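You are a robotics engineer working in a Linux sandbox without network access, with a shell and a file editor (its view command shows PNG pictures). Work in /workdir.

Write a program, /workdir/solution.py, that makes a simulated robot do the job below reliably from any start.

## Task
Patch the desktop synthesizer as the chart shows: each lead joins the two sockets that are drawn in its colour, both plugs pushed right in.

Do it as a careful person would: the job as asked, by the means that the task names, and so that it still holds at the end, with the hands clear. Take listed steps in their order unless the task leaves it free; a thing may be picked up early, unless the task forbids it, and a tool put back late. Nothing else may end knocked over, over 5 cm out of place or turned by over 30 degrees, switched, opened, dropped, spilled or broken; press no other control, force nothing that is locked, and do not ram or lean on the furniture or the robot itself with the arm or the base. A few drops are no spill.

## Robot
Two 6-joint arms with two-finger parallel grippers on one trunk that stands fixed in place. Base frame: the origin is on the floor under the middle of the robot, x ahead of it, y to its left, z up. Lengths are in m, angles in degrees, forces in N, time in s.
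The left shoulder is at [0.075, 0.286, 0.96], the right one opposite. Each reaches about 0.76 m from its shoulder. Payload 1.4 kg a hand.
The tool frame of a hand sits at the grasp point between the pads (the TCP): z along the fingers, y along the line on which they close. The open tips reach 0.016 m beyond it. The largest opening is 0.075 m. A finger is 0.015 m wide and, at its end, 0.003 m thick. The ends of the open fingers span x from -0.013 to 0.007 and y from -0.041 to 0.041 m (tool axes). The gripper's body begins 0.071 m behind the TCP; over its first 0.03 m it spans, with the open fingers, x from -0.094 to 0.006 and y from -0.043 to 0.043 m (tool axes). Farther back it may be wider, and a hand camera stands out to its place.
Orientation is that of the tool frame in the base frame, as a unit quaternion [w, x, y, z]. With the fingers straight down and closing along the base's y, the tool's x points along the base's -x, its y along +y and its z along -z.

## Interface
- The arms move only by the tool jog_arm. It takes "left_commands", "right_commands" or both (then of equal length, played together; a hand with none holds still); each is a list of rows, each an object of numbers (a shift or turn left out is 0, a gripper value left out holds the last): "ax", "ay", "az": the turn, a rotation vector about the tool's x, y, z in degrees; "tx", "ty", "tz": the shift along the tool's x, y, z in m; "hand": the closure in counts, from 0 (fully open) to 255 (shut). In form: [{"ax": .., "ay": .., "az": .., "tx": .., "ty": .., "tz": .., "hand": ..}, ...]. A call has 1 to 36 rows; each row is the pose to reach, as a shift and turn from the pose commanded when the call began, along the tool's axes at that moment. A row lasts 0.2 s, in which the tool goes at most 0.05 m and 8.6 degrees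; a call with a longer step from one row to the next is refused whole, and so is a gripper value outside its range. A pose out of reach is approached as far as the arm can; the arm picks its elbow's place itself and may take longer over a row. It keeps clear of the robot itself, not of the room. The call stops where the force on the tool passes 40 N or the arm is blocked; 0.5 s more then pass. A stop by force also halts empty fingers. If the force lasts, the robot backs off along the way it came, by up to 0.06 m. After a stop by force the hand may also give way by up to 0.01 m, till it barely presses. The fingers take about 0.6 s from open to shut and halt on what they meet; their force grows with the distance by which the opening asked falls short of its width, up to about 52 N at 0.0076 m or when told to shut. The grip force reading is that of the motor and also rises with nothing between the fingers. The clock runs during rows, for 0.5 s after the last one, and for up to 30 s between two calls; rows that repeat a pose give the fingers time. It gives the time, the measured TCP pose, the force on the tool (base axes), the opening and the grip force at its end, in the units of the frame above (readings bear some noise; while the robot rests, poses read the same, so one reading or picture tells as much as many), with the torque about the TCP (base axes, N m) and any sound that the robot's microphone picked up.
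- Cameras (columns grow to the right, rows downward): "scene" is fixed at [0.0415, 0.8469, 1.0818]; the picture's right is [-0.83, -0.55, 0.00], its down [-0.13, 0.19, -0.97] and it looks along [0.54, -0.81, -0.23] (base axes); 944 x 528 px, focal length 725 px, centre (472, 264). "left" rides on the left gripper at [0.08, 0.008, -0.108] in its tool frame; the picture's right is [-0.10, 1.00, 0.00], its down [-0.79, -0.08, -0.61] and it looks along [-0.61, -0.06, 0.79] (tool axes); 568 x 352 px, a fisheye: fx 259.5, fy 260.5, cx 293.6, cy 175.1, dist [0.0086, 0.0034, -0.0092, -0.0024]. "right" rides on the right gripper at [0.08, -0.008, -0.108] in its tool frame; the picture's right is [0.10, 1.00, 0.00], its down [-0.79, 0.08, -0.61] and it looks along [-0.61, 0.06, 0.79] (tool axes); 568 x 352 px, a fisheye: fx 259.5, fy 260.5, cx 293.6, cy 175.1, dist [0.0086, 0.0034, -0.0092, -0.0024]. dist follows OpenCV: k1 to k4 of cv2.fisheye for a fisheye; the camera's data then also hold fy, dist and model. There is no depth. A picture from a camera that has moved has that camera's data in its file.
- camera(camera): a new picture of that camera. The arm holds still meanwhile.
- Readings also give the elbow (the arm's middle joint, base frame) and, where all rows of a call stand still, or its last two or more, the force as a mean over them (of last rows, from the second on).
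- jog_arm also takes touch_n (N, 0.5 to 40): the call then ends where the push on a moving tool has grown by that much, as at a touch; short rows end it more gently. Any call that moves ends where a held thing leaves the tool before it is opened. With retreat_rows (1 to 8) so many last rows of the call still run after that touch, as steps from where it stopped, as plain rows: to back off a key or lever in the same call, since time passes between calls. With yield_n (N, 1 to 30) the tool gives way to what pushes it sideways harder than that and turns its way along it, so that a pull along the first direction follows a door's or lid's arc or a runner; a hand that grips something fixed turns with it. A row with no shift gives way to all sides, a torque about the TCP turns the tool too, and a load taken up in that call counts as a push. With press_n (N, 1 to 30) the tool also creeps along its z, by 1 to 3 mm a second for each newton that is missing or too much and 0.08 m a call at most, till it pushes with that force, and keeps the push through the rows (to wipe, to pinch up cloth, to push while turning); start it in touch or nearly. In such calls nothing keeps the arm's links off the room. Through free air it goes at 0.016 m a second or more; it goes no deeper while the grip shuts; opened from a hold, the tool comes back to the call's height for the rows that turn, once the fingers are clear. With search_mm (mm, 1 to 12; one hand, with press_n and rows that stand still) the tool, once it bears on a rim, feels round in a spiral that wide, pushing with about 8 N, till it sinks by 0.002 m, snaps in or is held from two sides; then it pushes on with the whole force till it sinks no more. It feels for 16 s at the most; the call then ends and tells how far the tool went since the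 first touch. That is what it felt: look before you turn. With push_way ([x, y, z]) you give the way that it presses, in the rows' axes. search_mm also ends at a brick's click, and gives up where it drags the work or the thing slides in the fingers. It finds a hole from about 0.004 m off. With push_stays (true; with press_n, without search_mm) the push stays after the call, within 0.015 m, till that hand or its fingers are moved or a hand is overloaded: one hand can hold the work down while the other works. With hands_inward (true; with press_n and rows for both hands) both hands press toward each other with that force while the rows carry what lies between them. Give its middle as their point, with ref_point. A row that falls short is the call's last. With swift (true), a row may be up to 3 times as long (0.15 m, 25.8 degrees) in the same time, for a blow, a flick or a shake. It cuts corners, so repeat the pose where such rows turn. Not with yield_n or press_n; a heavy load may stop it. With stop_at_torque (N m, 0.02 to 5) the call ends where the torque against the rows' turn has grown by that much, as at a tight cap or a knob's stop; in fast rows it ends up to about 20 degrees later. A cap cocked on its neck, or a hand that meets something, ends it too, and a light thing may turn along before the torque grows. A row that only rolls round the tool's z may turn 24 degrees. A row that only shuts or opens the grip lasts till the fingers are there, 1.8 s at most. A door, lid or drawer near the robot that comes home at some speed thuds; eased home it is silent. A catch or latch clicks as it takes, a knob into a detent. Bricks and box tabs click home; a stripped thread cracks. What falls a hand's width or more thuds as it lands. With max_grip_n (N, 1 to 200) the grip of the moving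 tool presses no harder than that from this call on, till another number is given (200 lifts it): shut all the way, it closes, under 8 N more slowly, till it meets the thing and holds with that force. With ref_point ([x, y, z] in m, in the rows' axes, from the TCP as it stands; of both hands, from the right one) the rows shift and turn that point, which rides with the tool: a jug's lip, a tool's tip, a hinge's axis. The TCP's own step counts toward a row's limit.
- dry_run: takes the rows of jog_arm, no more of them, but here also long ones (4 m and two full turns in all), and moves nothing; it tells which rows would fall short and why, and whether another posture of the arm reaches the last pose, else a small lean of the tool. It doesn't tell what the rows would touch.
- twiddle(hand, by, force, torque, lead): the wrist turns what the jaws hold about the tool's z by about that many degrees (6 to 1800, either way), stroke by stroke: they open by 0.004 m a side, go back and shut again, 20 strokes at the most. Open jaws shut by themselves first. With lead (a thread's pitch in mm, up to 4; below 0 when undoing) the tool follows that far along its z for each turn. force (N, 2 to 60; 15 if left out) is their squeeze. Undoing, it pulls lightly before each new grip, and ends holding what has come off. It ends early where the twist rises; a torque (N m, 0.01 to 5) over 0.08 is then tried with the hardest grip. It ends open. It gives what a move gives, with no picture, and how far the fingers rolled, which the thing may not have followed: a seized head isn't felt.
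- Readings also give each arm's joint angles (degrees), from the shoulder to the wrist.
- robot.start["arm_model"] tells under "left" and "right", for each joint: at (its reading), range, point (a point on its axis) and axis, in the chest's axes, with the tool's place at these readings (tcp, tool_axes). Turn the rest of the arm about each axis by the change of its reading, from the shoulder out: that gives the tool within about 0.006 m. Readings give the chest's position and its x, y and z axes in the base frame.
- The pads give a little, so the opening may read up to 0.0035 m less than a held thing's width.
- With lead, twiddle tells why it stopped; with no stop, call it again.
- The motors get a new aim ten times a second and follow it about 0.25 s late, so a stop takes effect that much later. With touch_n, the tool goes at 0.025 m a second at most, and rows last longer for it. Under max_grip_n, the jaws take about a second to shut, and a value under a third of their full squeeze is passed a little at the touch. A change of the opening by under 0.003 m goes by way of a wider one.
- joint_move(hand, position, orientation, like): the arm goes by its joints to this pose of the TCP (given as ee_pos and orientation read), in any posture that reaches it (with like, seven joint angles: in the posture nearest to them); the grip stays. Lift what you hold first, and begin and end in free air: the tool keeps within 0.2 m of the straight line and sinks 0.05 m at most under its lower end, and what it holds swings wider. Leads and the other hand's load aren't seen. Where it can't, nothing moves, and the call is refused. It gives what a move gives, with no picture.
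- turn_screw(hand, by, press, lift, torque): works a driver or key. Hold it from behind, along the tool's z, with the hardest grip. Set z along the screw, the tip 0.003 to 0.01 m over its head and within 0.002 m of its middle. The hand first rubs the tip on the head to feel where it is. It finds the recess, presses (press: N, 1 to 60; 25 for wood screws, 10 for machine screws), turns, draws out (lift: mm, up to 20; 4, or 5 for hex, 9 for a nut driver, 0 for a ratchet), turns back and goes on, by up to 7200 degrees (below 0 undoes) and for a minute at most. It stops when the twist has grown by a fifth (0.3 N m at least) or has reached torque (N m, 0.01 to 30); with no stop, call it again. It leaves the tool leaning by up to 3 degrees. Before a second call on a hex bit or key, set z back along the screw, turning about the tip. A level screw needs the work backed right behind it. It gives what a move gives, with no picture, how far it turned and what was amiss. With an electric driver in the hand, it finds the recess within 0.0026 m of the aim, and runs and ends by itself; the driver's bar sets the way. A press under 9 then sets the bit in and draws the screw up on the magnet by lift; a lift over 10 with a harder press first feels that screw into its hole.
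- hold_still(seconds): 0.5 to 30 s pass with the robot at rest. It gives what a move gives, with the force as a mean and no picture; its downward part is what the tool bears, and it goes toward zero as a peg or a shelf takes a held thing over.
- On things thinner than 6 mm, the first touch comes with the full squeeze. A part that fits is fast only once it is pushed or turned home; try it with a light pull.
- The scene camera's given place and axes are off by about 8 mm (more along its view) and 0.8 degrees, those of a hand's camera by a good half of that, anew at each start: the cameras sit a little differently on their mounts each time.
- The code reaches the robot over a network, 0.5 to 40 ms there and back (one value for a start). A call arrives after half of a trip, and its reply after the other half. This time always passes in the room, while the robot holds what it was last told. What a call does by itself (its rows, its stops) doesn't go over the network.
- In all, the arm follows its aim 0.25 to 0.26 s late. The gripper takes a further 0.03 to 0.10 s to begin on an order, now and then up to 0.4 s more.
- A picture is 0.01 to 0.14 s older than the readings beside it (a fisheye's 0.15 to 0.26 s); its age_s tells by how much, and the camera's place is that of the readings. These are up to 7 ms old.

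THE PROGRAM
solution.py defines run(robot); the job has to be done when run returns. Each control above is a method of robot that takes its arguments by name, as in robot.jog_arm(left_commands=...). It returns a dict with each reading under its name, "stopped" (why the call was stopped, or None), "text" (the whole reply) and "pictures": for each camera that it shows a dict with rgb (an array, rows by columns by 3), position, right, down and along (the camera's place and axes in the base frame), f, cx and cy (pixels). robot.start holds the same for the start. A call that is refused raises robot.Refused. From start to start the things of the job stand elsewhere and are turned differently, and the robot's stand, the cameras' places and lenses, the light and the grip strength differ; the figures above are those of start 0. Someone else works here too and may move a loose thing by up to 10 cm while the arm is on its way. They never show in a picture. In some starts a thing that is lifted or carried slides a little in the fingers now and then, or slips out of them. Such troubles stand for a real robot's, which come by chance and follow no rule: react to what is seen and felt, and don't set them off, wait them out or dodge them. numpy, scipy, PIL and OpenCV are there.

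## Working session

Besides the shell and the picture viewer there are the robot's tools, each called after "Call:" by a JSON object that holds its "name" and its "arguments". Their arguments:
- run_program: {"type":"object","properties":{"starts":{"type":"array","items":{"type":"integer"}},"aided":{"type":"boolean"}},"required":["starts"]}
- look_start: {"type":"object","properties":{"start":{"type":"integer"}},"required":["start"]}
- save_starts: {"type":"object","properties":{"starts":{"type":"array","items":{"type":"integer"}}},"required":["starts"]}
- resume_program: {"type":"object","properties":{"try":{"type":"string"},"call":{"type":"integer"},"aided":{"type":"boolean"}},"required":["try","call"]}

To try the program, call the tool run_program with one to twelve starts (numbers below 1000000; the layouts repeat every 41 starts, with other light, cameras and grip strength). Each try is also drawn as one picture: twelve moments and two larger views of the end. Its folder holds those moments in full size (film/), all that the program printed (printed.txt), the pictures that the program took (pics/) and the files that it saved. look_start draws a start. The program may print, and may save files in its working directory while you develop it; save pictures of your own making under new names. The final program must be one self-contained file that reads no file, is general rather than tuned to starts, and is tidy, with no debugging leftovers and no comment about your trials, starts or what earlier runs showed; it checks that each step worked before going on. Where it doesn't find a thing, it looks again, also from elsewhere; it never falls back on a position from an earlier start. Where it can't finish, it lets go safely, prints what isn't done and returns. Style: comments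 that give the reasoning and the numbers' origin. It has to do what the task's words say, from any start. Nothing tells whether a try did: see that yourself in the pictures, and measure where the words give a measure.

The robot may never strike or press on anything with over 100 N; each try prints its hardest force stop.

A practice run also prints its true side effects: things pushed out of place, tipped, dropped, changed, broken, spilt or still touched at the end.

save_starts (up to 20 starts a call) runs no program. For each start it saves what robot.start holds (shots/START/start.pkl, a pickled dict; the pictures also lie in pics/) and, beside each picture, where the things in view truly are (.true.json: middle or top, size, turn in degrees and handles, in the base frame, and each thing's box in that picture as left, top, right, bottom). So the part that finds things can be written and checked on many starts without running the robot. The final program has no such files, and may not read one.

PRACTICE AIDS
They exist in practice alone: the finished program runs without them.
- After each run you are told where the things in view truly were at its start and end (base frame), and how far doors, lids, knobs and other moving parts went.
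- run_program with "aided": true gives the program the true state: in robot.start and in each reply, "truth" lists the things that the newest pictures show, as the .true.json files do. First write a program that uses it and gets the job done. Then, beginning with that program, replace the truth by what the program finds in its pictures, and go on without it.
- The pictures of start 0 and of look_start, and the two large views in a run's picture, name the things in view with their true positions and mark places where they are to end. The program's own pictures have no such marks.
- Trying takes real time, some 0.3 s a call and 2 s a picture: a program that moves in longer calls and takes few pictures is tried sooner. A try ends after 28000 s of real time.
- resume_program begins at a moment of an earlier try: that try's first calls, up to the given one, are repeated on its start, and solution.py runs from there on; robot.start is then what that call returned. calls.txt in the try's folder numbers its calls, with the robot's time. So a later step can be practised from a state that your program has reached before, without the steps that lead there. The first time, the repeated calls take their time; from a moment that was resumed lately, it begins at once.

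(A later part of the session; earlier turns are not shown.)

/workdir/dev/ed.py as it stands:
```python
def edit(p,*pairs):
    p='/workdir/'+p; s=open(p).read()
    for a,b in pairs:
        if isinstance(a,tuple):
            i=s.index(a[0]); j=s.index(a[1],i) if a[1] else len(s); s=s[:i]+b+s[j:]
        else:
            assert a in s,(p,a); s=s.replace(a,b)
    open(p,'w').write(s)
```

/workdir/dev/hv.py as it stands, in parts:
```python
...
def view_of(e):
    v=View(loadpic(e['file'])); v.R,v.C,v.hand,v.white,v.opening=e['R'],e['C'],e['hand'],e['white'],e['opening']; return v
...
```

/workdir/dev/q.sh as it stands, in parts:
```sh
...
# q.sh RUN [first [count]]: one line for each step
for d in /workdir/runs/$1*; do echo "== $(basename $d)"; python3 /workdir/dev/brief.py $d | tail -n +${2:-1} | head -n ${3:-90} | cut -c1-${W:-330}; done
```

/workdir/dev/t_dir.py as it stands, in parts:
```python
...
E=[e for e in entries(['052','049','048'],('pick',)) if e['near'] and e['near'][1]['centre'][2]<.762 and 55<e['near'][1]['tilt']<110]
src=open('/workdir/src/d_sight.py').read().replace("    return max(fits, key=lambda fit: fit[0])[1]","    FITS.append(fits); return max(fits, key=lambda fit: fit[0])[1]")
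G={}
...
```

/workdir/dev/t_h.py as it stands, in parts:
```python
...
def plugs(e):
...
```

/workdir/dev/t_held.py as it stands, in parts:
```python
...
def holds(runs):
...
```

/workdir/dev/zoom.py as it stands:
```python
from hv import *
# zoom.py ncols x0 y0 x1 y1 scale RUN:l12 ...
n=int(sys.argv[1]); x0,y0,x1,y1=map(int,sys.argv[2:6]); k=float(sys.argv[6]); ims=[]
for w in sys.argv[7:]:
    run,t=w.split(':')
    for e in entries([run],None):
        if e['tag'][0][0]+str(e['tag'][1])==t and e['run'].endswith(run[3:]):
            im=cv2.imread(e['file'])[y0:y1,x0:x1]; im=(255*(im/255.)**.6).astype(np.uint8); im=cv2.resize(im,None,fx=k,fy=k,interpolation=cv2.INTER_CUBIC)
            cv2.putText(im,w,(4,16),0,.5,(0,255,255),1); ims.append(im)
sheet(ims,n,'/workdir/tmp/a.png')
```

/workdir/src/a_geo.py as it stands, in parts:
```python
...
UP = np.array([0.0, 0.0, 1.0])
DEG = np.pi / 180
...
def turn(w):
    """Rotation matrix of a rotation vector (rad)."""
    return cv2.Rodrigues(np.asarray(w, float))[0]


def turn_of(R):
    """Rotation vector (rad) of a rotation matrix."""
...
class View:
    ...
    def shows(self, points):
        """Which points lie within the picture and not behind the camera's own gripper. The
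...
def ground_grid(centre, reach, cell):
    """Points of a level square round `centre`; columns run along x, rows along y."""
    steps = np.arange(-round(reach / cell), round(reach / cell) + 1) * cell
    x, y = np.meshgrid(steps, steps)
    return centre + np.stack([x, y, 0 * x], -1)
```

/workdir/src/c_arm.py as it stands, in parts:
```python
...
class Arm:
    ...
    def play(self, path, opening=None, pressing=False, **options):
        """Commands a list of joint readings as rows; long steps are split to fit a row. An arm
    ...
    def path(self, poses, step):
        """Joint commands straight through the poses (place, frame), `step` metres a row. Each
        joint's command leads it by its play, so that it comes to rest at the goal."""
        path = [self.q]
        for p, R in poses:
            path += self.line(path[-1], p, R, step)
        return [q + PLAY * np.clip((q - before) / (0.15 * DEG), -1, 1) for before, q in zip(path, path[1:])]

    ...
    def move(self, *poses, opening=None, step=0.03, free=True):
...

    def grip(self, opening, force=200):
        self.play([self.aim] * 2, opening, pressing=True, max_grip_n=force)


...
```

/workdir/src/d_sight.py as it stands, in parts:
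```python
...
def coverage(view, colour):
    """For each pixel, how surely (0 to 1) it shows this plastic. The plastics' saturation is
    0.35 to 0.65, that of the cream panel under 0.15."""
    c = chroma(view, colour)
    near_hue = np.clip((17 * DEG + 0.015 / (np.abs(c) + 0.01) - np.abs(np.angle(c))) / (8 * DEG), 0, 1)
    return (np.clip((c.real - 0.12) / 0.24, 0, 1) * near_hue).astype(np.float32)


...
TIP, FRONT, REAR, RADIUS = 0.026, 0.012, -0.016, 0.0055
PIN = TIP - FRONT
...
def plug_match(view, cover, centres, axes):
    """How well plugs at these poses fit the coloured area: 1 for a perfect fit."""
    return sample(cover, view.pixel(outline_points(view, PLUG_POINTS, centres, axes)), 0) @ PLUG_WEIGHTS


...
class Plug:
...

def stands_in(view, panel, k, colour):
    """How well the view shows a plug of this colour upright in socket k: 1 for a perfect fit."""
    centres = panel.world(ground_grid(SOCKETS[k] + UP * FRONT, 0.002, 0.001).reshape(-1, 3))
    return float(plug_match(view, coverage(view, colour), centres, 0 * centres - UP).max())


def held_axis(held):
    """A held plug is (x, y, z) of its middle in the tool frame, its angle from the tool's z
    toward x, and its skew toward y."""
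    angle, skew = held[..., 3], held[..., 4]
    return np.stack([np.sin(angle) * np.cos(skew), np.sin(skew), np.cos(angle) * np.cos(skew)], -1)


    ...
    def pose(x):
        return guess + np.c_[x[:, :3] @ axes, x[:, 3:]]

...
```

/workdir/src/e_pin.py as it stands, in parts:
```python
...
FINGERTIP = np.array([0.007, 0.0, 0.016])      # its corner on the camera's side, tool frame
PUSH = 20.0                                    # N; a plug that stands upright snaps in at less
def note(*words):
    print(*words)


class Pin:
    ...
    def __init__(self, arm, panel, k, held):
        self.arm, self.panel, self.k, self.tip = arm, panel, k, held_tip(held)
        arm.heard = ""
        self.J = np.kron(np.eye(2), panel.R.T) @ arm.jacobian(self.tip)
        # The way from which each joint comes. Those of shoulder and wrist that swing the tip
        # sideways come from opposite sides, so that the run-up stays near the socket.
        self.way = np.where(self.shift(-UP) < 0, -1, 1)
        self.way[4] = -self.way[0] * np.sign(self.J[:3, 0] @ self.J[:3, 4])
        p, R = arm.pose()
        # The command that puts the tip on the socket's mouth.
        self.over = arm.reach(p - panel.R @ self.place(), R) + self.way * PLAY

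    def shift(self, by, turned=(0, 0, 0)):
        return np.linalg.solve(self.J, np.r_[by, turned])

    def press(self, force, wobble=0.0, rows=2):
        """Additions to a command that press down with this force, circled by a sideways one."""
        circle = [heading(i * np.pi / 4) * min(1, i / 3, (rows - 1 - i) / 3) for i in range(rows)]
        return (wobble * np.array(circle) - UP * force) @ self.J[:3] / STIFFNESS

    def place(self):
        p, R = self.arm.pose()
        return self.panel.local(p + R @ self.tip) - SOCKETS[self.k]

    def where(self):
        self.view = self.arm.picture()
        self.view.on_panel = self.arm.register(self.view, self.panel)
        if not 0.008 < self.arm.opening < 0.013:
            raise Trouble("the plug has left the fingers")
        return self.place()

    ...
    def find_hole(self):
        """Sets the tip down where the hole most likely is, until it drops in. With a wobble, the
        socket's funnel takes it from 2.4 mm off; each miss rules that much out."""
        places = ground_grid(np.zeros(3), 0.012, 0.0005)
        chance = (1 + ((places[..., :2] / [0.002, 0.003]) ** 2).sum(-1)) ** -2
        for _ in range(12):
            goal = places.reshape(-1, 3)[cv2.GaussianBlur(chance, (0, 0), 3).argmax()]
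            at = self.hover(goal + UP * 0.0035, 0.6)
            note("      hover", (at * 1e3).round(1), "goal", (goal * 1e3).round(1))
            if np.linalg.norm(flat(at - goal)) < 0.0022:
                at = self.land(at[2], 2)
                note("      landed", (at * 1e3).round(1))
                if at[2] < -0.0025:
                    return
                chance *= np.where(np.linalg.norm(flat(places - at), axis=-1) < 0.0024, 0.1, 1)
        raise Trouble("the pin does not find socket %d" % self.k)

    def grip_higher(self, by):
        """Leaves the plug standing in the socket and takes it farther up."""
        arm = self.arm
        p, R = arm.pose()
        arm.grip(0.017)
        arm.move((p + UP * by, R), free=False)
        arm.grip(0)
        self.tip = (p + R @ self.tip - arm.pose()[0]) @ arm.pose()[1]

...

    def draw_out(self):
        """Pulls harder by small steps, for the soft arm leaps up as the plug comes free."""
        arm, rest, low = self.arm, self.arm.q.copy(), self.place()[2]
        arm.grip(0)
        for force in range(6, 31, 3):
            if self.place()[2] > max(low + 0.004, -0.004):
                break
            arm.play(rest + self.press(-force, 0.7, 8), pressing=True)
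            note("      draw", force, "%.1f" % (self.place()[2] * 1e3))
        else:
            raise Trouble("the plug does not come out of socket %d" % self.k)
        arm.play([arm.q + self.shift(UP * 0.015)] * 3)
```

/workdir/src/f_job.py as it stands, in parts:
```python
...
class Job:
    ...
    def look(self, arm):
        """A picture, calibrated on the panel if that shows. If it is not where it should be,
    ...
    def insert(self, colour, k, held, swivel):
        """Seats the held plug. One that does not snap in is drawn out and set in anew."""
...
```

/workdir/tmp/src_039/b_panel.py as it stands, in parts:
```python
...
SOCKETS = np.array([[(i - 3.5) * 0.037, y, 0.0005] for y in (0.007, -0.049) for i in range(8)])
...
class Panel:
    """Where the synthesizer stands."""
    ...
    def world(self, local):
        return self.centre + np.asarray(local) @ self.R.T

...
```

```bash
cd /workdir; grep -v '^\s*$' runs/054_start10/printed.txt | cut -c1-120 | sed 's/ [0-9]*\/[0-9]* [0-9]*\/[0-9]* h[0-9]*//'; cd dev; python3 zoom.py 5 250 70 340 190 3 054_start10:l{1,2,4,7,10,14,16,17}
```

```text
#573      l1 blu [-2.5 -0.2 21.6] tilt 3 lean 25 z 794 
released
#577      l2 blu [-4.1 -1.1 20.3] tilt 2 lean 25 z 796 
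pushed 30 0 0 False [ 1.8 -1.  17.3]
#581      l3 blu [-4.1 -0.2 20. ] tilt 1 lean 25 z 794 
   depth [ -0.272  -0.707 -15.97 ]
released
#585      l4 blu [-4.8 -0.2 20.4] tilt 0 lean 25 z 794 
pushed 30 7 0 False [ 1.6 -0.7 15.8]
#589      l5 blu [-4.1 -1.  20.5] tilt 5 lean 33 z 794 
   depth [ -0.346   1.83  -15.554]
pushed 30 0 0 False [-1.9  0.3 21.7]
#593      l6 blu [-4.6 -0.3 20.3] tilt 3 lean 25 z 794 
   depth [ -0.072   0.602 -15.918]
released
#597      l7 blu [-4.7 -0.3 20.1] tilt 1 lean 25 z 794 
pushed 30 -7 0 False [ 2.1  0.5 16.7]
#601      l8 blu [-5.9 -0.2 20.2] tilt 3 lean 18 z 794 
   depth [  0.102  -4.035 -15.825]
pushed 30 0 0 False [ 2.2  1.1 20.1]
#605      l9 blu [-4.8 -0.9 19.9] tilt 3 lean 25 z 794 
   depth [ -0.089  -2.282 -16.368]
released
#609      l10 blu [-5.6 -1.  20.2] tilt 1 lean 25 z 794 
pushed 30 0 6 False [ 0.4 -0.4 17.8]
#613      l11 blu [-4.9 -0.5 20.2] tilt 5 lean 26 z 794 
   depth [  1.203  -1.191 -16.013]
pushed 30 0 -6 False [ 1.9 -0.1 17.7]
#617      l12 blu [-5.5 -0.7 20.3] tilt 5 lean 25 z 794 
   depth [ -1.574  -1.167 -16.15 ]
pushed 30 0 0 False [-1.1 -0.8 19.4]
#621      l13 blu [-5.6 -0.4 19.8] tilt 1 lean 25 z 794 
   depth [ -0.179  -1.14  -16.743]
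released
#625      l14 blu [-5.7 -0.5 19.5] tilt 0 lean 25 z 794 
pushed 200 0 0 False [ 1.1  0.3 20.1]
#629      l15 blu [-5.8 -0.2 19.6] tilt 1 lean 25 z 794 
   depth [ -0.019  -1.003 -17.089]
released
#633      l16 blu [-5.1 -1.4 19.5] tilt 0 lean 25 z 794 
#636      l17  
calls 636
```

View /workdir/tmp/a.png

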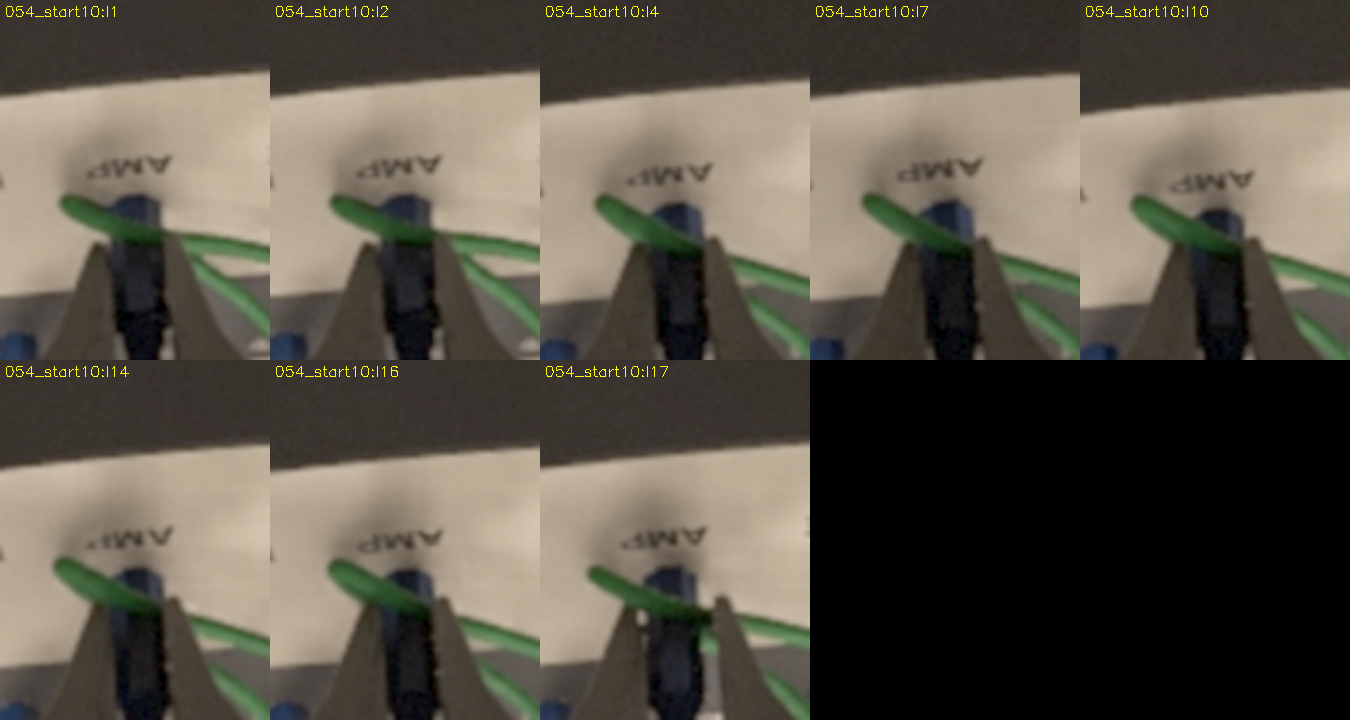

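```bash
cd /workdir && cat > tmp/e1.py <<'EOF'
import sys; sys.path.insert(0,'/workdir/dev')
from ed import edit
edit('src/c_arm.py',
("""    def grip(self, opening, force=200):""",'''    def holds_plug(self):
        """A plug's body reads 10 mm wide in a firm grip; the cable or nothing read far less."""
        return 0.008 < self.opening < 0.013

    def grip(self, opening, force=200):'''))
edit('src/e_pin.py',
("""        arm.heard = ""
""",""),
("if not 0.008 < self.arm.opening < 0.013:","if not self.arm.holds_plug():"),
("""                if at[2] < -0.0025:
""","""                if self.is_in():
"""),
("""    def where(self):""","""    def is_in(self):
        return self.place()[2] < -0.0025

    def where(self):"""),
(("    def grip_higher","    def draw_out"),'''    def regrip(self, higher):
        """Lets the plug stand free in the socket for a moment, and takes it so much farther up."""
        arm = self.arm
        p, R = arm.pose()
        arm.play([arm.q] * 2, pressing=True)
        arm.grip(0.017)
        if higher:
            arm.move((p + UP * higher, R), free=False)
        arm.grip(0, 30)
        self.tip = (p + R @ self.tip - arm.pose()[0]) @ arm.pose()[1]

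    def push(self, force, attitude):
        """Turns the hand about the tip to this attitude and pushes; returns the tip's height."""
        arm = self.arm
        turned = turn_of(attitude @ arm.pose()[1].T) @ self.panel.R
        forces = np.vstack([self.press(7), self.press(10), self.press(13, 1, 8), self.press((13 + force) / 2),
                            self.press(force, 1.5, 12)])
        arm.play(arm.q + self.shift(-UP * max(PIN + self.place()[2], 0), turned) + forces, pressing=True)
        self.pushed = arm.force
        # Under load the links bend more than the readings tell, so it is eased for the look.
        arm.play([arm.q + self.press(2)[0]] * 3, pressing=True)
        return self.where()[2]

    def push_home(self):
        """The pin drops in by half its length; the rest takes a push. A firm grip would cock the
        plug in the socket, so the hand begins with one that lets it turn upright.

        A cable that is caught under the plug's rim lifts it again by 2 mm once it is let go. So
        the plug is home only if it has snapped in, was let go, and then could be pushed no
        farther. Repeated and leaning pushes squeeze such a cable out. Returns whether it holds."""
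        arm, upright, let_go = self.arm, self.arm.pose()[1], np.inf
        arm.grip(0, 14)
        for i, lean in enumerate((0, 0, 0, 7, 0, 0, -7, 0, 0)):
            height = self.push(PUSH if i else 15, upright @ turn([0, -lean * DEG, 0]))
            snapped = arm.heard.rfind("snap") > arm.heard.rfind("pop")
            fingers = height + (arm.pose()[1] @ (FINGERTIP - self.tip))[2]
            note("      pushed", i, lean, snapped, self.pushed)
            note("      depth", (self.place() * 1e3).round(1), "fingers %.1f" % (fingers * 1e3))
            if let_go - 0.001 < height < 0.0012 - PIN and lean == 0:
                break
            let_go = height if snapped and lean == 0 else np.inf
            if let_go < 0 or fingers < 0.003:
                self.regrip(0.009 * (fingers < 0.003))
            else:
                arm.grip(0, 30)
        return snapped

'''))
edit('src/d_sight.py',
(('def stands_in','def held_axis'),'''def stands_in(view, panel, k, colour):
    """How well the view shows a plug of this colour upright in socket k, be it only half in:
    1 for a perfect fit."""
    places = ground_grid(SOCKETS[k] + UP * FRONT, 0.002, 0.001).reshape(-1, 3)
    centres = panel.world(np.vstack([places + UP * raised for raised in (0, 0.004, 0.008)]))
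    return float(plug_match(view, coverage(view, colour), centres, 0 * centres - UP).max())


'''))
EOF
python3 tmp/e1.py; cd dev; cat > t_st.py <<'EOF'
from t_h import *
CH={'red': (1, 10), 'yellow': (5, 14), 'green': (4, 11), 'blue': (6, 13), 'purple': (0, 8)}
V=[j[0] for j in J]+[e for e in E if e['where'] and e['where'][-1]=='inspect']
def f(i):
    e=V[i]; v=view_of(e); P=Panel(*e['panel']); T=plugs(e); out=[]
    for c,ks in CH.items():
        for k in ks:
            if not v.shows(P.world(SOCKETS[k]+[0*UP,UP*.035])).all(): continue
            there=k in e['seated'] or k in T
            out.append((stands_in(v,P,k,c),there,k==list(e['seated'])[-1] and i<len(J),i<len(J),e['run'],e['tag'][1],k))
    return out
with Pool(2) as p: R=sum(p.map(f,range(len(V))),[])
print('just seated',np.sort([r[0] for r in R if r[2]])[:12])
print('inspect',np.sort([r[0] for r in R if r[1] and not r[3]])[:12])
print('empty',sum(not r[1] for r in R)); [print(r) for r in sorted([r for r in R if not r[1]],reverse=True)[:8]]
EOF
python3 t_st.py
```

```text
just seated [0.41 0.46 0.48 0.49 0.49 0.51 0.51 0.52 0.52 0.52 0.52 0.52]
inspect [0.06 0.06 0.1  0.11 0.14 0.19 0.21 0.23 0.23 0.23 0.24 0.24]
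empty 651
(0.18127098846538314, False, False, False, '049_start12', 203, 5)
(0.14635368346654132, False, False, True, '052_start7', 28, 10)
(0.13524918983929293, False, False, True, '049_start25', 20, 8)
(0.12334263536693721, False, False, True, '052_start4', 153, 5)
(0.08262915228461397, False, False, False, '052_start22', 246, 11)
(0.0823282722287394, False, False, True, '048_start2', 129, 5)
(0.07997057972283199, False, False, True, '052_start4', 83, 14)
(0.06977714495412234, False, False, True, '049_start11', 115, 5)
```

```bash
cd /workdir; wc -l src/*.py; cat src/f_job.py
```

```text
  154 src/a_geo.py
  149 src/b_panel.py
  281 src/c_arm.py
  342 src/d_sight.py
  156 src/e_pin.py
  659 src/f_job.py
 1741 total


# ---------------------------------------------------------------- the job

NARROW = 0.022       # opening round a plug: its neighbours may lie only 25 mm beside it
PIVOT = np.array([-0.007, 0.0, 0.009])      # in a light grip a plug turns about this point of the pads
# Where it then sits once it has been brushed upright against a cheek.
UPRIGHT = np.array([-0.002, 0.0, 0.021, 27 * DEG, 0.0])
SPREAD = np.array([0.004, 0.001, 0.005, 8 * DEG, 2.5 * DEG])
TABLE_MIDDLE = np.array([0.58, 0.2, 0.78])      # the panel is sought within 0.35 m of this
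NEAR_YAWS = np.arange(-32, 33, 4) * DEG
STAND = (0.2, 0.83)      # x and z of the front edge of the robot's stand, with 3 cm to spare
# Corners of the fingers (slightly open), of the gripper's body and of the camera, tool frame.
HAND = np.array([(x, s * y, z) for back, y, z in ((-0.008, 0.014, 0.015), (-0.028, 0.022, -0.005),
                                                  (-0.048, 0.033, -0.025), (-0.094, 0.05, -0.071))
                 for x in (back, back / 2, 0.007) for s in (-1, 0, 1)] + [(0.09, 0, -0.09)])


def outermost(sockets):
    """The socket nearest to a cheek; of two in a column the rear one, which the other would hide."""
    return max(sockets, key=lambda k: (abs(SOCKETS[k][0]), -k))


class Job:
    """The leads lie flat, the sockets face up, and only the left arm reaches all of them. So
    the right arm hands far leads over by way of the table, and the left arm tips each plug up
    between its fingers, against a cheek of the case, before it inserts it."""

    def __init__(self, robot):
        self.robot = robot
        self.left, self.right = Arm(robot, "left"), Arm(robot, "right")
        self.panel, self.chart = Panel(TABLE_MIDDLE, -90 * DEG), None      # until they are found
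        self.seated = {}                            # socket: colour of the plug in it
        self.seen = {colour: [] for colour in HUES}     # loose plugs as last seen
        self.expected = {colour: [] for colour in HUES}     # and where they were last left
        self.parked = set()

    # -- moving about

    def route(self, arm, p, R):
        """The poses on the way to one in free air, over the top of the plugs and their loops."""
        self.make_room(arm)
        p0, R0 = arm.pose()
        if np.linalg.norm(flat(p - p0)) < 0.04 and np.linalg.norm(turn_of(R @ R0.T)) < 30 * DEG:
            return [(p, R)]
        near_case = self.panel.gap(np.linspace(p0, p, 12)).min() < 0.1
        level = self.panel.table + (0.15 if near_case else 0.07)
        return self.above(arm, p0, R0, level) + self.above(arm, p, R, level) + [(p, R)]

    def travel(self, arm, p, R, opening=None):
        arm.move(*self.route(arm, p, R), opening=opening)

    def above(self, arm, p, R, level):
        """The pose raised to that level, as a list that is empty if it needs no raising. Where
        the wrist cannot keep its attitude so high, the fingers lean outward."""
        if p[2] >= level:
            return []
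        outward = np.cross(-UP, unit(flat(p - arm.points[0])))
        for z in np.linspace(level, p[2], 5):
            for lean in np.array([0, 10, 20, 30, 45]) * DEG:
                pose = np.r_[p[:2], z], turn(outward * lean) @ R
                if arm.joints_for(*pose) is not None:
                    return [pose]
        return []

    def make_room(self, arm):
        """Parks the other arm on its own side, high above the table."""
        other = self.right if arm is self.left else self.left
        if other not in self.parked:
            self.park(other)
        self.parked.discard(arm)

    def park(self, arm):
        side = np.sign(arm.points[0][1])
        p = np.array([0.30, 0.42 * side, self.panel.table + 0.28])
        rise = self.above(arm, *arm.pose(), self.panel.table + 0.2)
        arm.move(*rise, (p, hand_frame(azimuth(arm.points[0] - p), 15 * DEG)))
        self.parked.add(arm)

    # -- looking

    def view_pose(self, arm, target, distance, swivel=0.0, lean=10 * DEG):
        """A pose from which the camera has the target just above the fingers, or None."""
        for more in np.arange(0, 61, 10) * DEG:
            R = hand_frame(azimuth(arm.points[0] - target) + swivel, lean + more)
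            eye = target - R @ [-np.sin(22 * DEG), 0, np.cos(22 * DEG)] * distance
            p = eye - R @ arm.mount[1]
            if eye[0] > 0.19 and arm.joints_for(p, R) is not None:     # clear of the robot's stand
                return p, R
        return None

    def follow_panel(self):
        """Asks the fixed camera whether the synthesizer has been moved, and follows it if so.
        Returns whether that camera could tell."""
        scene = View(self.robot.camera(camera="scene")["pictures"]["scene"])
        share = track_panel(scene, self.panel, np.diag([1 * DEG] * 3 + [0.005] * 3) ** 2, (5, 4, 2.5))[2]
        note("   scene share", share)
        if share is not None and share > 0.5:
            return True
        return self.move_panel(find_panel(scene, self.panel.centre, 0.14, self.panel.yaw + NEAR_YAWS))

    def move_panel(self, seen):
        """Takes over a new place of the panel, unless it is within the error of a view."""
        if seen is not None and np.abs(seen.world(SOCKETS) - self.panel.world(SOCKETS))[:, :2].max() > 0.02:
            note("panel moved", seen.centre - self.panel.centre)
            self.panel = Panel(np.r_[seen.centre[:2], self.panel.centre[2]], seen.yaw)
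        return seen is not None

    def look(self, arm):
        """A picture, calibrated on the panel if that shows. If it is not where it should be,
        either it was moved or the arm is in a posture that the calibration has not met yet."""
        view = arm.picture()
        view.on_panel = arm.register(view, self.panel)
        if view.on_panel is False:
            certain = self.follow_panel()
            seen = find_panel(view, self.panel.centre, 0.07 if certain else 0.14, self.panel.yaw + NEAR_YAWS)
            if seen is not None:
                if not certain:
                    self.move_panel(seen)
                arm.cov = arm.cov + UNCALIBRATED / 4
                view.on_panel = arm.register(view, self.panel, seen)
        return view

    def sockets_of(self, colour):
        return [k for k, c in self.seated.items() if c == colour]

    def note_plugs(self, view, colour):
        found = find_plugs(view, self.panel, colour, self.sockets_of(colour), self.seen[colour])
        if found:
            self.seen[colour] = found
        return found

    def overview(self, arm, target):
        """Looks at a part of the table and notes what lies there."""
        pose = self.view_pose(arm, np.r_[target[:2], self.panel.table], 0.28, lean=-12 * DEG)
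        if pose is None:
            return None
        self.travel(arm, *pose, opening=OPEN)
        view = self.look(arm)
        self.map.update(view, self.panel)
        return view

    def search(self, colour):
        """Looks over the table until a loose plug of this colour shows that a hand can grip:
        first where one is expected, then round the case, then among the leads."""
        self.seen[colour], found = [], []
        round_case = [self.panel.world([x, y, 0]) for x, y in ((0, -0.13), (-0.2, -0.06), (0.2, -0.06), (0, 0.03))]
        if self.sockets_of(colour):
            sights = [(self.left, target) for target in self.expected[colour] + round_case]
        else:
            leads = [np.array([x, y, 0]) for x, y in ((0.3, -0.15), (0.32, 0.0), (0.32, -0.33), (0.55, -0.15))]
            sights = [(self.left if t[1] > 0.05 else self.right, t) for t in self.expected[colour] + leads + round_case]
        for arm, target in sights:
            view = self.overview(arm, target)
            found = found if view is None else self.note_plugs(view, colour)
            if any(self.can_grip(*grip, 0.012, 10 * DEG) for grip in self.grips(colour, found)):
                return

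    def recalibrate(self, arm, view):
        """Calibrates on a view in which the panel may lie centimetres off."""
        seen = find_panel(view, self.panel.centre, 0.068, self.panel.yaw + np.arange(-9, 10, 3) * DEG,
                          np.arange(-0.04, 0.041, 0.01))
        return seen is not None and arm.register(view, self.panel, seen)

    def calibrate(self, arm, sights):
        """Views of the panel from several sides: (place on it, distance, swivel, lean)."""
        views = []
        for place, distance, swivel, lean in sights:
            pose = self.view_pose(arm, self.panel.world([*place, 0]), distance, swivel * DEG, lean * DEG)
            if pose is None:
                continue
            self.travel(arm, *pose, opening=OPEN)
            view = arm.picture()
            if (views and arm.register(view, self.panel)) or self.recalibrate(arm, view):
                views.append(view)
        if len(views) < 2:
            raise Trouble("the %s camera does not find the panel" % arm.name)
        arm.register_fingers(views)
        arm.white = table_white(views, self.panel)
        for view in views:
            view.white = arm.white
            self.map.update(view, self.panel)

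    def wide_views(self, targets):
        """Pictures for as long as more are asked for: by the fixed camera, by the same with the
        arms out of its way, then by the left hand, aimed at these targets."""
        yield View(self.robot.start["pictures"]["scene"])
        for arm in (self.left, self.right):
            self.park(arm)
        yield View(self.robot.camera(camera="scene")["pictures"]["scene"])
        for target in targets:
            pose = self.view_pose(self.left, target, 0.33)
            if pose is not None:
                self.travel(self.left, *pose, opening=OPEN)
                yield self.left.picture()

    def locate_panel(self):
        for view in self.wide_views(TABLE_MIDDLE + [(-0.07, y, 0) for y in (0.05, 0.2, -0.1)]):
            panel = find_panel(view, TABLE_MIDDLE, 0.35, np.arange(-150, -29, 5) * DEG)
            if panel:
                return panel
        raise Trouble("the synthesizer is not found")

    def study_chart(self):
        for view in self.wide_views(self.panel.world([(x, 0.3, 0.12) for x in (0, -0.06, 0.06)])):
            if view.white is None:
                view.white = table_white([view], self.panel)
            chart = read_chart(view, self.panel)
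            if chart:
                return chart
        raise Trouble("the chart cannot be read")

    def survey(self):
        """Finds the panel, calibrates both arms on it, reads the chart and notes the plugs."""
        self.panel = self.locate_panel()
        self.map = TableMap(self.panel)
        self.calibrate(self.left, [((0.03, -0.04), 0.28, 0, 15), ((0.12, -0.05), 0.25, 55, 20),
                                   ((0.15, -0.11), 0.23, 0, 5), ((-0.1, -0.06), 0.25, -55, 20),
                                   ((0, -0.07), 0.21, 0, 25)])
        self.chart = self.study_chart()
        note("chart:", self.chart)
        self.calibrate(self.right, [((0.11, -0.04), 0.30, 0, 20), ((0.14, -0.06), 0.26, -45, 15),
                                    ((0.14, -0.03), 0.26, 40, 15), ((0.16, -0.08), 0.22, 0, 10)])
        view = self.overview(self.right, np.array([0.3, -0.15]))
        for colour in HUES if view else ():
            self.note_plugs(view, colour)
            note(colour, [(p.centre.round(3), round(azimuth(p.axis) / DEG), round(p.score, 2)) for p in self.seen[colour]])

    # -- picking up and putting down

    def hand_is_clear(self, p, R):
        """Whether the gripper at this pose keeps off the case and the plugs that stand in it."""
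        points = p + HAND @ R.T
        height = points[:, 2] - self.panel.centre[2]
        if ((self.panel.gap(points) < 0.006) & (height < 0.004)).any():
            return False
        return not any(((np.linalg.norm(flat(points - self.panel.world(SOCKETS[k])), axis=1) < 0.018)
                        & (height < 0.045)).any() for k in self.seated)

    def grasp_poses(self, arm, plug, facing=1):
        """The poses that grip a lying plug, its pin toward the camera (facing 1) or away, with the
        fingertips on the table. The pads take the very end of the body, which then stays between
        them when the plug is tipped up."""
        rear, dip = plug.centre + REAR * plug.axis, -plug.axis[2]
        ground = plug.centre[2] - RADIUS - max(FRONT * dip, TIP * dip - 0.004)
        x = -0.006 if facing > 0 else 0.012
        for lean in np.array([0, -8, 8, -16, 16, -24, 24]) * DEG:
            R = hand_frame(azimuth(plug.axis * facing), lean)
            lowest = FINGERTIP - [0.015 * (lean <= 0), 0, 0]
            z = lowest[2] + (rear[2] - ground - R[2, 0] * (x - lowest[0])) / R[2, 2]
            p = rear - R @ [x, 0, z]
            if (p[0] > 0.2 and self.hand_is_clear(p + UP * 0.004, R)
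                    and all(arm.joints_for(p + UP * h, R, 4 * DEG) is not None for h in (0, 0.06))):
                yield p, R

    def can_grip(self, arm, plug, facing=1, off=0.0, turned=0.0):
        """Whether the arm could grip the plug even if it lay so much nearer, farther or turned."""
        outward = unit(flat(plug.centre - arm.points[0]))
        for far, angle in {(0, 0), (off, 0), (-min(off, 0.015), 0), (0, turned), (0, -turned)}:
            other = Plug(plug.centre + outward * far, turn(UP * angle) @ plug.axis, 1)
            if next(self.grasp_poses(arm, other, facing), None) is None:
                return False
        return True

    def grasp_pose(self, arm, plug, facing=1, spare=0.002):
        """The first of them that the robot allows, with some room to spare toward its stand."""
        for p, R in self.grasp_poses(arm, plug, facing):
            if arm.allows(*self.route(arm, p + UP * 0.03, R), (p - [spare, 0, 0.007 + spare], R)):
                return p, R
        return None

    def approach_pose(self, arm, pose, plug, height):
        """The grasp pose raised; near the robot it leans back till the stand hides nothing."""
        for back in np.arange(0, 25, 6) * DEG:
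            w = turn(pose[1][:, 1] * back)
            p, R = plug.centre + w @ (pose[0] - plug.centre) + UP * height, w @ pose[1]
            eye, front = p + R @ arm.mount[1], plug.centre - [0.02, 0, 0]
            if (front + (eye - front) * (STAND[1] - front[2]) / (eye[2] - front[2]))[0] > STAND[0]:
                break
        return (p, R) if arm.joints_for(p, R) is not None else (pose[0] + UP * height, pose[1])

    def pick(self, arm, colour, plug, facing=1):
        """Closes in on a lying plug, looking at each height, and lifts it."""
        heights, looks = [0.06, 0.025, 0.008], 0
        while heights:
            self.expected[colour] = [plug.centre]
            pose = self.grasp_pose(arm, plug, facing)
            if pose is None or looks > 8:
< truncated lines 297-363 >
...           return laid, next(self.grasp_poses(arm, laid, facing))
        raise Trouble("no free place for the %s lead" % colour)

    def lay_loose(self, arm, colour, facing, drop):
        """Lays the held lead out on the free table, and lets go of its plug `drop` above that."""
        laid, (p, R) = self.free_place(arm, colour, facing)
        ways = np.array([heading(azimuth(-laid.axis) + a) for a in np.arange(-70, 71, 10) * DEG])
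        lanes = laid.centre + ways[:, None] * np.linspace(0.08, 0.28, 6)[:, None]
        ground, room = self.map.room(self.panel)(lanes).min(1), self.map.room(self.panel, colour)(lanes).mean(1)
        worth = 3 * np.minimum(ground, 0.06) + np.minimum(room, 0.04) - 0.03 * ways @ laid.axis
        self.lay(arm, colour, 0.335, 0.05, laid.centre + 0.22 * ways[np.argsort(-worth)], (p + UP * 0.035, R))
        arm.move((p + UP * drop, R), step=0.01, free=False)
        arm.grip(NARROW)
        arm.move((p + UP * 0.07, R))
        self.seen[colour], self.expected[colour] = [laid], [laid.centre]

    def grips(self, colour, plugs):
        """The ways to take one of these plugs, best first: (arm, plug, facing). A lead that is
        plugged in at one end cannot be handed over."""
        ways = [(self.left, 1)] + [(self.right, 1), (self.left, -1), (self.right, -1)] * (not self.sockets_of(colour))
        return [(arm, plug, facing) for arm, facing in ways for plug in plugs]

    def choose_grip(self, colour):
        """The best grip that leaves room for what a closer look may show, after a search if need
        be. Failing that, a loose lead is tried with any grip that seems just possible."""
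        for search, off in ((False, 0.012), (True, 0.012), (False, 0))[:2 if self.sockets_of(colour) else 3]:
            if search:
                self.search(colour)
            for grip in self.grips(colour, self.seen[colour]):
                if self.can_grip(*grip, off, 10 * DEG * (off > 0)) and self.grasp_pose(*grip, 0.002 + off / 2):
                    return grip
        return None

    def take(self, colour):
        """Gets a loose plug of this colour into the left hand, the pin toward the camera."""
        for _ in range(4):
            grip = self.choose_grip(colour)
            if grip is None:
                break
            arm, plug, facing = grip
            self.pick(arm, colour, plug, facing)
            if arm is self.left and facing == 1:
                return True
            self.lay_loose(arm, colour, facing, -0.001)
        return False

    def put_down(self, arm, colour):
        """Lays whatever the hand still holds on the free table, and lets go. The plug may stand
        upright in the fingers, so they stop 25 mm higher than for one that lies."""
        if arm.opening < 0.003:
            arm.grip(NARROW)
        p, R = arm.pose()
        arm.move(*self.above(arm, p, R, p[2] + 0.04), step=0.015)
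        if arm.opening > 0.015:
            return
        if not self.sockets_of(colour):
            return self.lay_loose(arm, colour, 1, 0.025)
        for laid in self.landings(colour, self.sockets_of(colour)[0]):
            pose = self.grasp_pose(arm, laid)
            if pose:
                self.expected[colour] = [laid.centre]
                self.travel(arm, pose[0] + UP * 0.05, pose[1])
                arm.move((pose[0] + UP * 0.025, pose[1]), free=False)
                arm.grip(NARROW)
                arm.move((pose[0] + UP * 0.08, pose[1]))
                return

    # -- tipping up and inserting

    def tip_up(self, colour, side):
        """Turns the held plug from across the fingers to nearly along them. The grip is eased,
        the pin's tip is set against the left (side -1) or right (1) cheek, and the hand rolls
        over it until the fingers meet the cheek too. That stop fixes the plug's angle."""
        arm, panel = self.left, self.panel
        # A lead that is plugged in pulls on the plug's rear, which leaves it less upright.
        last = 0 if self.sockets_of(colour) else 3

        def poses(tilt):
            """The pivot's way: so many mm beside and above the cheek's top edge, and the hand's
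            lean. A cheek that is far off is reached with the fingers tilted along it."""
            for out, up, lean in ((52, 50, 22), (52, 5, 22), (46, -10, 22), (34, -12, 22), (28, -8, 20),
                                  (21, -6, 14), (15, -7, 6), (13, -8, last), (26, 0, 5), (45, 25, 12),
                                  (45, 50, 22)):
                R = hand_frame(panel.yaw + (side > 0) * np.pi + side * 8 * DEG, lean * DEG)
                R = turn(panel.R[:, 0] * tilt) @ R
                yield panel.world([side * (CASE[0] + out * 1e-3), -0.058, up * 1e-3]) - R @ PIVOT, R

        for tilt in np.arange(0, 41, 5) * DEG:
            way = list(poses(tilt))
            if all(arm.joints_for(p + 0.02 * panel.R[:, 1], R) is not None for p, R in way):
                break
        note("   tilt", round(tilt / DEG))
        self.travel(arm, *way[0])
        self.look(arm)
        self.check_hold(arm, colour)
        if self.panel is not panel:
            return self.tip_up(colour, side)
        self.expected[colour] = [way[0][0]]
        arm.move(way[1])
        self.look(arm)
        arm.move(way[2])
        arm.grip(0, 5)
        # The turn takes 3 N across the pin; twice that keeps its tip from sliding up the cheek.
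        J = arm.jacobian(FINGERTIP)
        push, down = np.array([panel.R[:, 0] * -side, -UP]) @ J[:3] / STIFFNESS
        lift, sag = np.linalg.solve(J, np.r_[UP, 0, 0, 0]), 0.0
        for (p, R), forces in zip(way[3:8], ((2, 0), (4, 0), (5.5, 0), (7, 2), (7, 4))):
            goal = arm.reach(p, R) + np.dot(forces, [push, down]) + sag * lift
            arm.play([*np.linspace(arm.aim, goal, 4)[1:], goal], pressing=True)
            now = arm.pose()
            sag += 0.8 * (p + R @ PIVOT - now[0] - now[1] @ PIVOT)[2]
        arm.grip(0)
        self.check_hold(arm, colour)
        views = []
        for poses in (way[8:10], way[10:]):
            arm.move(*poses, step=0.015)
            views.append(self.look(arm))
        held, match = find_held_plug(views, UPRIGHT, SPREAD)
        if match < 0.22 or held[3] > 46 * DEG:
            raise Trouble("the %s plug has not turned upright" % colour)
        return held

    def socket_pose(self, k, held, height, swivel=0.0):
        """The hand's pose that has the plug upright, its tip at this height over socket k."""
        R = hand_frame(self.panel.yaw - np.pi / 2 + swivel, held[3])
        R = turn(np.cross(R @ held_axis(held), -UP)) @ R
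        return self.panel.world(SOCKETS[k] + UP * height) - R @ held_tip(held), R

    def swivel_for(self, k, held):
        """How far the hand turns about the plug at socket k. Near the robot the camera has to
        go aside, since even the command that makes the push must keep off the stand."""
        arm = self.left
        swivels = np.array([0, 20, -20, 40, -40, 60, -60, 80, -80]) * DEG
        for margin, swivel in itertools.product((7 * DEG, 4 * DEG), swivels):
            home = self.socket_pose(k, held, -PIN, swivel)
            q = arm.joints_for(*home, margin)
            if q is not None and arm.joints_for(*self.socket_pose(k, held, 0.06, swivel)) is not None:
                push = -UP * 1.15 * PUSH @ arm.jacobian(held_tip(held), q)[:3] / STIFFNESS
                if arm.allows(*self.route(arm, *home), then=[q + push / 2, q + push]):
                    return swivel
        raise Trouble("socket %d is out of reach" % k)

    def landings(self, colour, k):
        """Where the lead's other plug may come to lie, best first: on free table, as far from
        socket k as the cable allows, with no standing plug in the cable's way, and where the left
        hand can take it even if it lands somewhat off. Its pin points more to the front than
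        away from the socket, since the cable is paid out from there."""
        panel, room = self.panel, self.map.room(self.panel, colour)
        socket, others = panel.world(SOCKETS[k]), panel.world(SOCKETS[[j for j in self.seated if j != k]])
        front, places = panel.yaw - np.pi / 2, []
        for a in np.arange(-96, 97, 6) * DEG:
            way = heading(front + a)
            centre = np.r_[(socket + 0.185 * way)[:2], panel.table + RADIUS]
            lane = socket + way * np.linspace(0.03, 0.12, 10)[:, None]
            clear = np.linalg.norm(flat(lane[:, None] - others), axis=-1).min(initial=0.05)
            worth = min(room(centre[None])[0], panel.gap(centre) - 0.03, 0.07) + 0.5 * clear
            places.append(Plug(centre, heading(front + 0.4 * a), worth))
        for laid in sorted(places, key=lambda plug: -plug.score):
            if self.can_grip(self.left, laid, 1, 0.05, 20 * DEG):
                yield laid

    def insert(self, colour, k, held, swivel):
        """Seats the held plug. One that does not snap in is drawn out and set in anew."""
        arm = self.left
        self.expected[colour] = self.expected[colour][-1:] + [self.panel.world(SOCKETS[k])]
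        for _ in range(4):
            panel, views = self.panel, []
            for height in (0.055, 0.03):
                self.travel(arm, *self.socket_pose(k, held, height, swivel))
                views.append(self.look(arm))
                self.check_hold(arm, colour)
            if self.panel is not panel:
                swivel = self.swivel_for(k, held)
                continue
            # It may have slid in the fingers on the way.
            held, match = find_held_plug(views, held, SPREAD * [0.8, 1, 0.8, 0.3, 1])
            if match < 0.27:
                raise Trouble("the %s plug has turned in the fingers" % colour)
            arm.move(self.socket_pose(k, held, 0.025, swivel))
            pin = Pin(arm, panel, k, held)
            pin.measure()
            pin.find_hole()
            if pin.push_home():
                self.seated[k] = colour
                return self.back_off()
            pin.draw_out()
            held = np.r_[pin.tip - TIP * held_axis(held), held[3:]]
        raise Trouble("the %s plug does not hold in socket %d" % (colour, k))

    def back_off(self):
        """Lets go of a seated plug and draws the fingers back, away from its cable."""
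        arm = self.left
        arm.grip(NARROW)
        p, R = arm.pose()
        arm.move((p - R[:, 2] * 0.03 + UP * 0.015, R), (p - R[:, 2] * 0.06 + UP * 0.05, R), step=0.015, free=False)
        self.look(arm)

    def unplug(self, k):
        """Takes a standing plug out again; returns how it then sits in the fingers."""
        arm, colour = self.left, self.seated[k]
        swivel = self.swivel_for(k, UPRIGHT)
        for back, up in ((0.06, 0.05), (0.03, 0.012), (0.012, 0), (0, 0)):
            p, R = self.socket_pose(k, UPRIGHT, -PIN, swivel)
            self.travel(arm, p - R[:, 2] * back + UP * up, R, opening=NARROW)
            self.look(arm)
        arm.grip(0)
        self.check_hold(arm, colour)
        self.look(arm)
        p, R = arm.pose()
        x, _, z = (self.panel.world(SOCKETS[k] + UP * FRONT) - p) @ R
        held = np.array([x, 0, z, np.arctan2(-R[2, 0], -R[2, 2]), 0])
        Pin(arm, self.panel, k, held).draw_out()
        del self.seated[k]
        return held

    def plug_in(self, colour):
        """Seats one more plug of this lead. The socket nearer to a cheek comes first, since the
        second plug has to reach that cheek. If it lies where no hand can take it, the first one
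        comes out again and the lead is laid anew."""
        fixed = self.sockets_of(colour)
        k = outermost([k for k in self.chart[colour] if k not in fixed])
        if self.take(colour):
            held = self.tip_up(colour, np.sign(SOCKETS[fixed[0]][0]) if fixed else 1)
        elif fixed:
            k = fixed.pop()
            held = self.unplug(k)
        else:
            raise Trouble("no %s plug found that can be gripped" % colour)
        swivel = self.swivel_for(k, held)
        if not fixed:
            landings = (laid.centre for laid in self.landings(colour, k))
            self.lay(self.left, colour, 0.25, 0.08, landings, self.socket_pose(k, held, 0.055, swivel))
        self.insert(colour, k, held, swivel)

    def patch(self, colour):
        """Works on one lead until both its plugs are seated, or for eight attempts."""
        for _ in range(8):
            if len(self.sockets_of(colour)) == 2:
                return
            try:
                self.plug_in(colour)
            except Trouble:
                self.empty_hands(colour)

    def empty_hands(self, colour):
        for arm in (self.left, self.right):
            if arm not in self.parked:
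                with contextlib.suppress(Trouble):
                    self.put_down(arm, colour)
                arm.grip(max(arm.opening, NARROW))
        self.seen[colour] = []

    def inspect(self):
        """Looks along the panel from three sides, and forgets the plugs that stand there no more."""
        arm, best = self.left, dict.fromkeys(self.seated, 0.0)
        for x, swivel in ((-0.08, -20), (0.0, 0), (0.08, 20)):
            pose = self.view_pose(arm, self.panel.world([x, -0.02, 0.01]), 0.25, swivel * DEG, 25 * DEG)
            if pose is None:
                continue
            self.travel(arm, *pose, opening=OPEN)
            view = self.look(arm)
            for k, colour in self.seated.items():
                best[k] = max(best[k], stands_in(view, self.panel, k, colour))
        note("   inspect", {k: round(v, 2) for k, v in best.items()})
        self.seated = {k: colour for k, colour in self.seated.items() if best[k] > 0.3}

    def run(self):
        self.survey()

        def turn_of_lead(colour):
            """The left half first, and each half from the middle outward: then no plug stands
            between a lead's first socket and its cheek."""
            k = outermost(self.chart[colour])
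            return SOCKETS[k][0] > 0, abs(SOCKETS[k][0]), k

        for _ in range(3):
            for colour in sorted(self.chart, key=turn_of_lead):
                self.patch(colour)
            with contextlib.suppress(Trouble):
                self.inspect()
                if not self.undone():
                    return

    def undone(self):
        return [colour for colour in HUES if len(self.sockets_of(colour)) < 2]

    def clear_hands(self):
        for arm in (self.left, self.right):
            if arm not in self.parked:
                with contextlib.suppress(Trouble):
                    arm.grip(max(arm.opening, NARROW))
                    self.park(arm)


def run(robot):
    job = Job(robot)
    try:
        job.run()
    except Trouble as why:
        print("Stopped:", why)
    job.clear_hands()
    if job.undone():
        print("Not done: these leads are not patched:", ", ".join(job.undone()))
    else:
        print("Done: all five leads are patched as the chart shows.")
```

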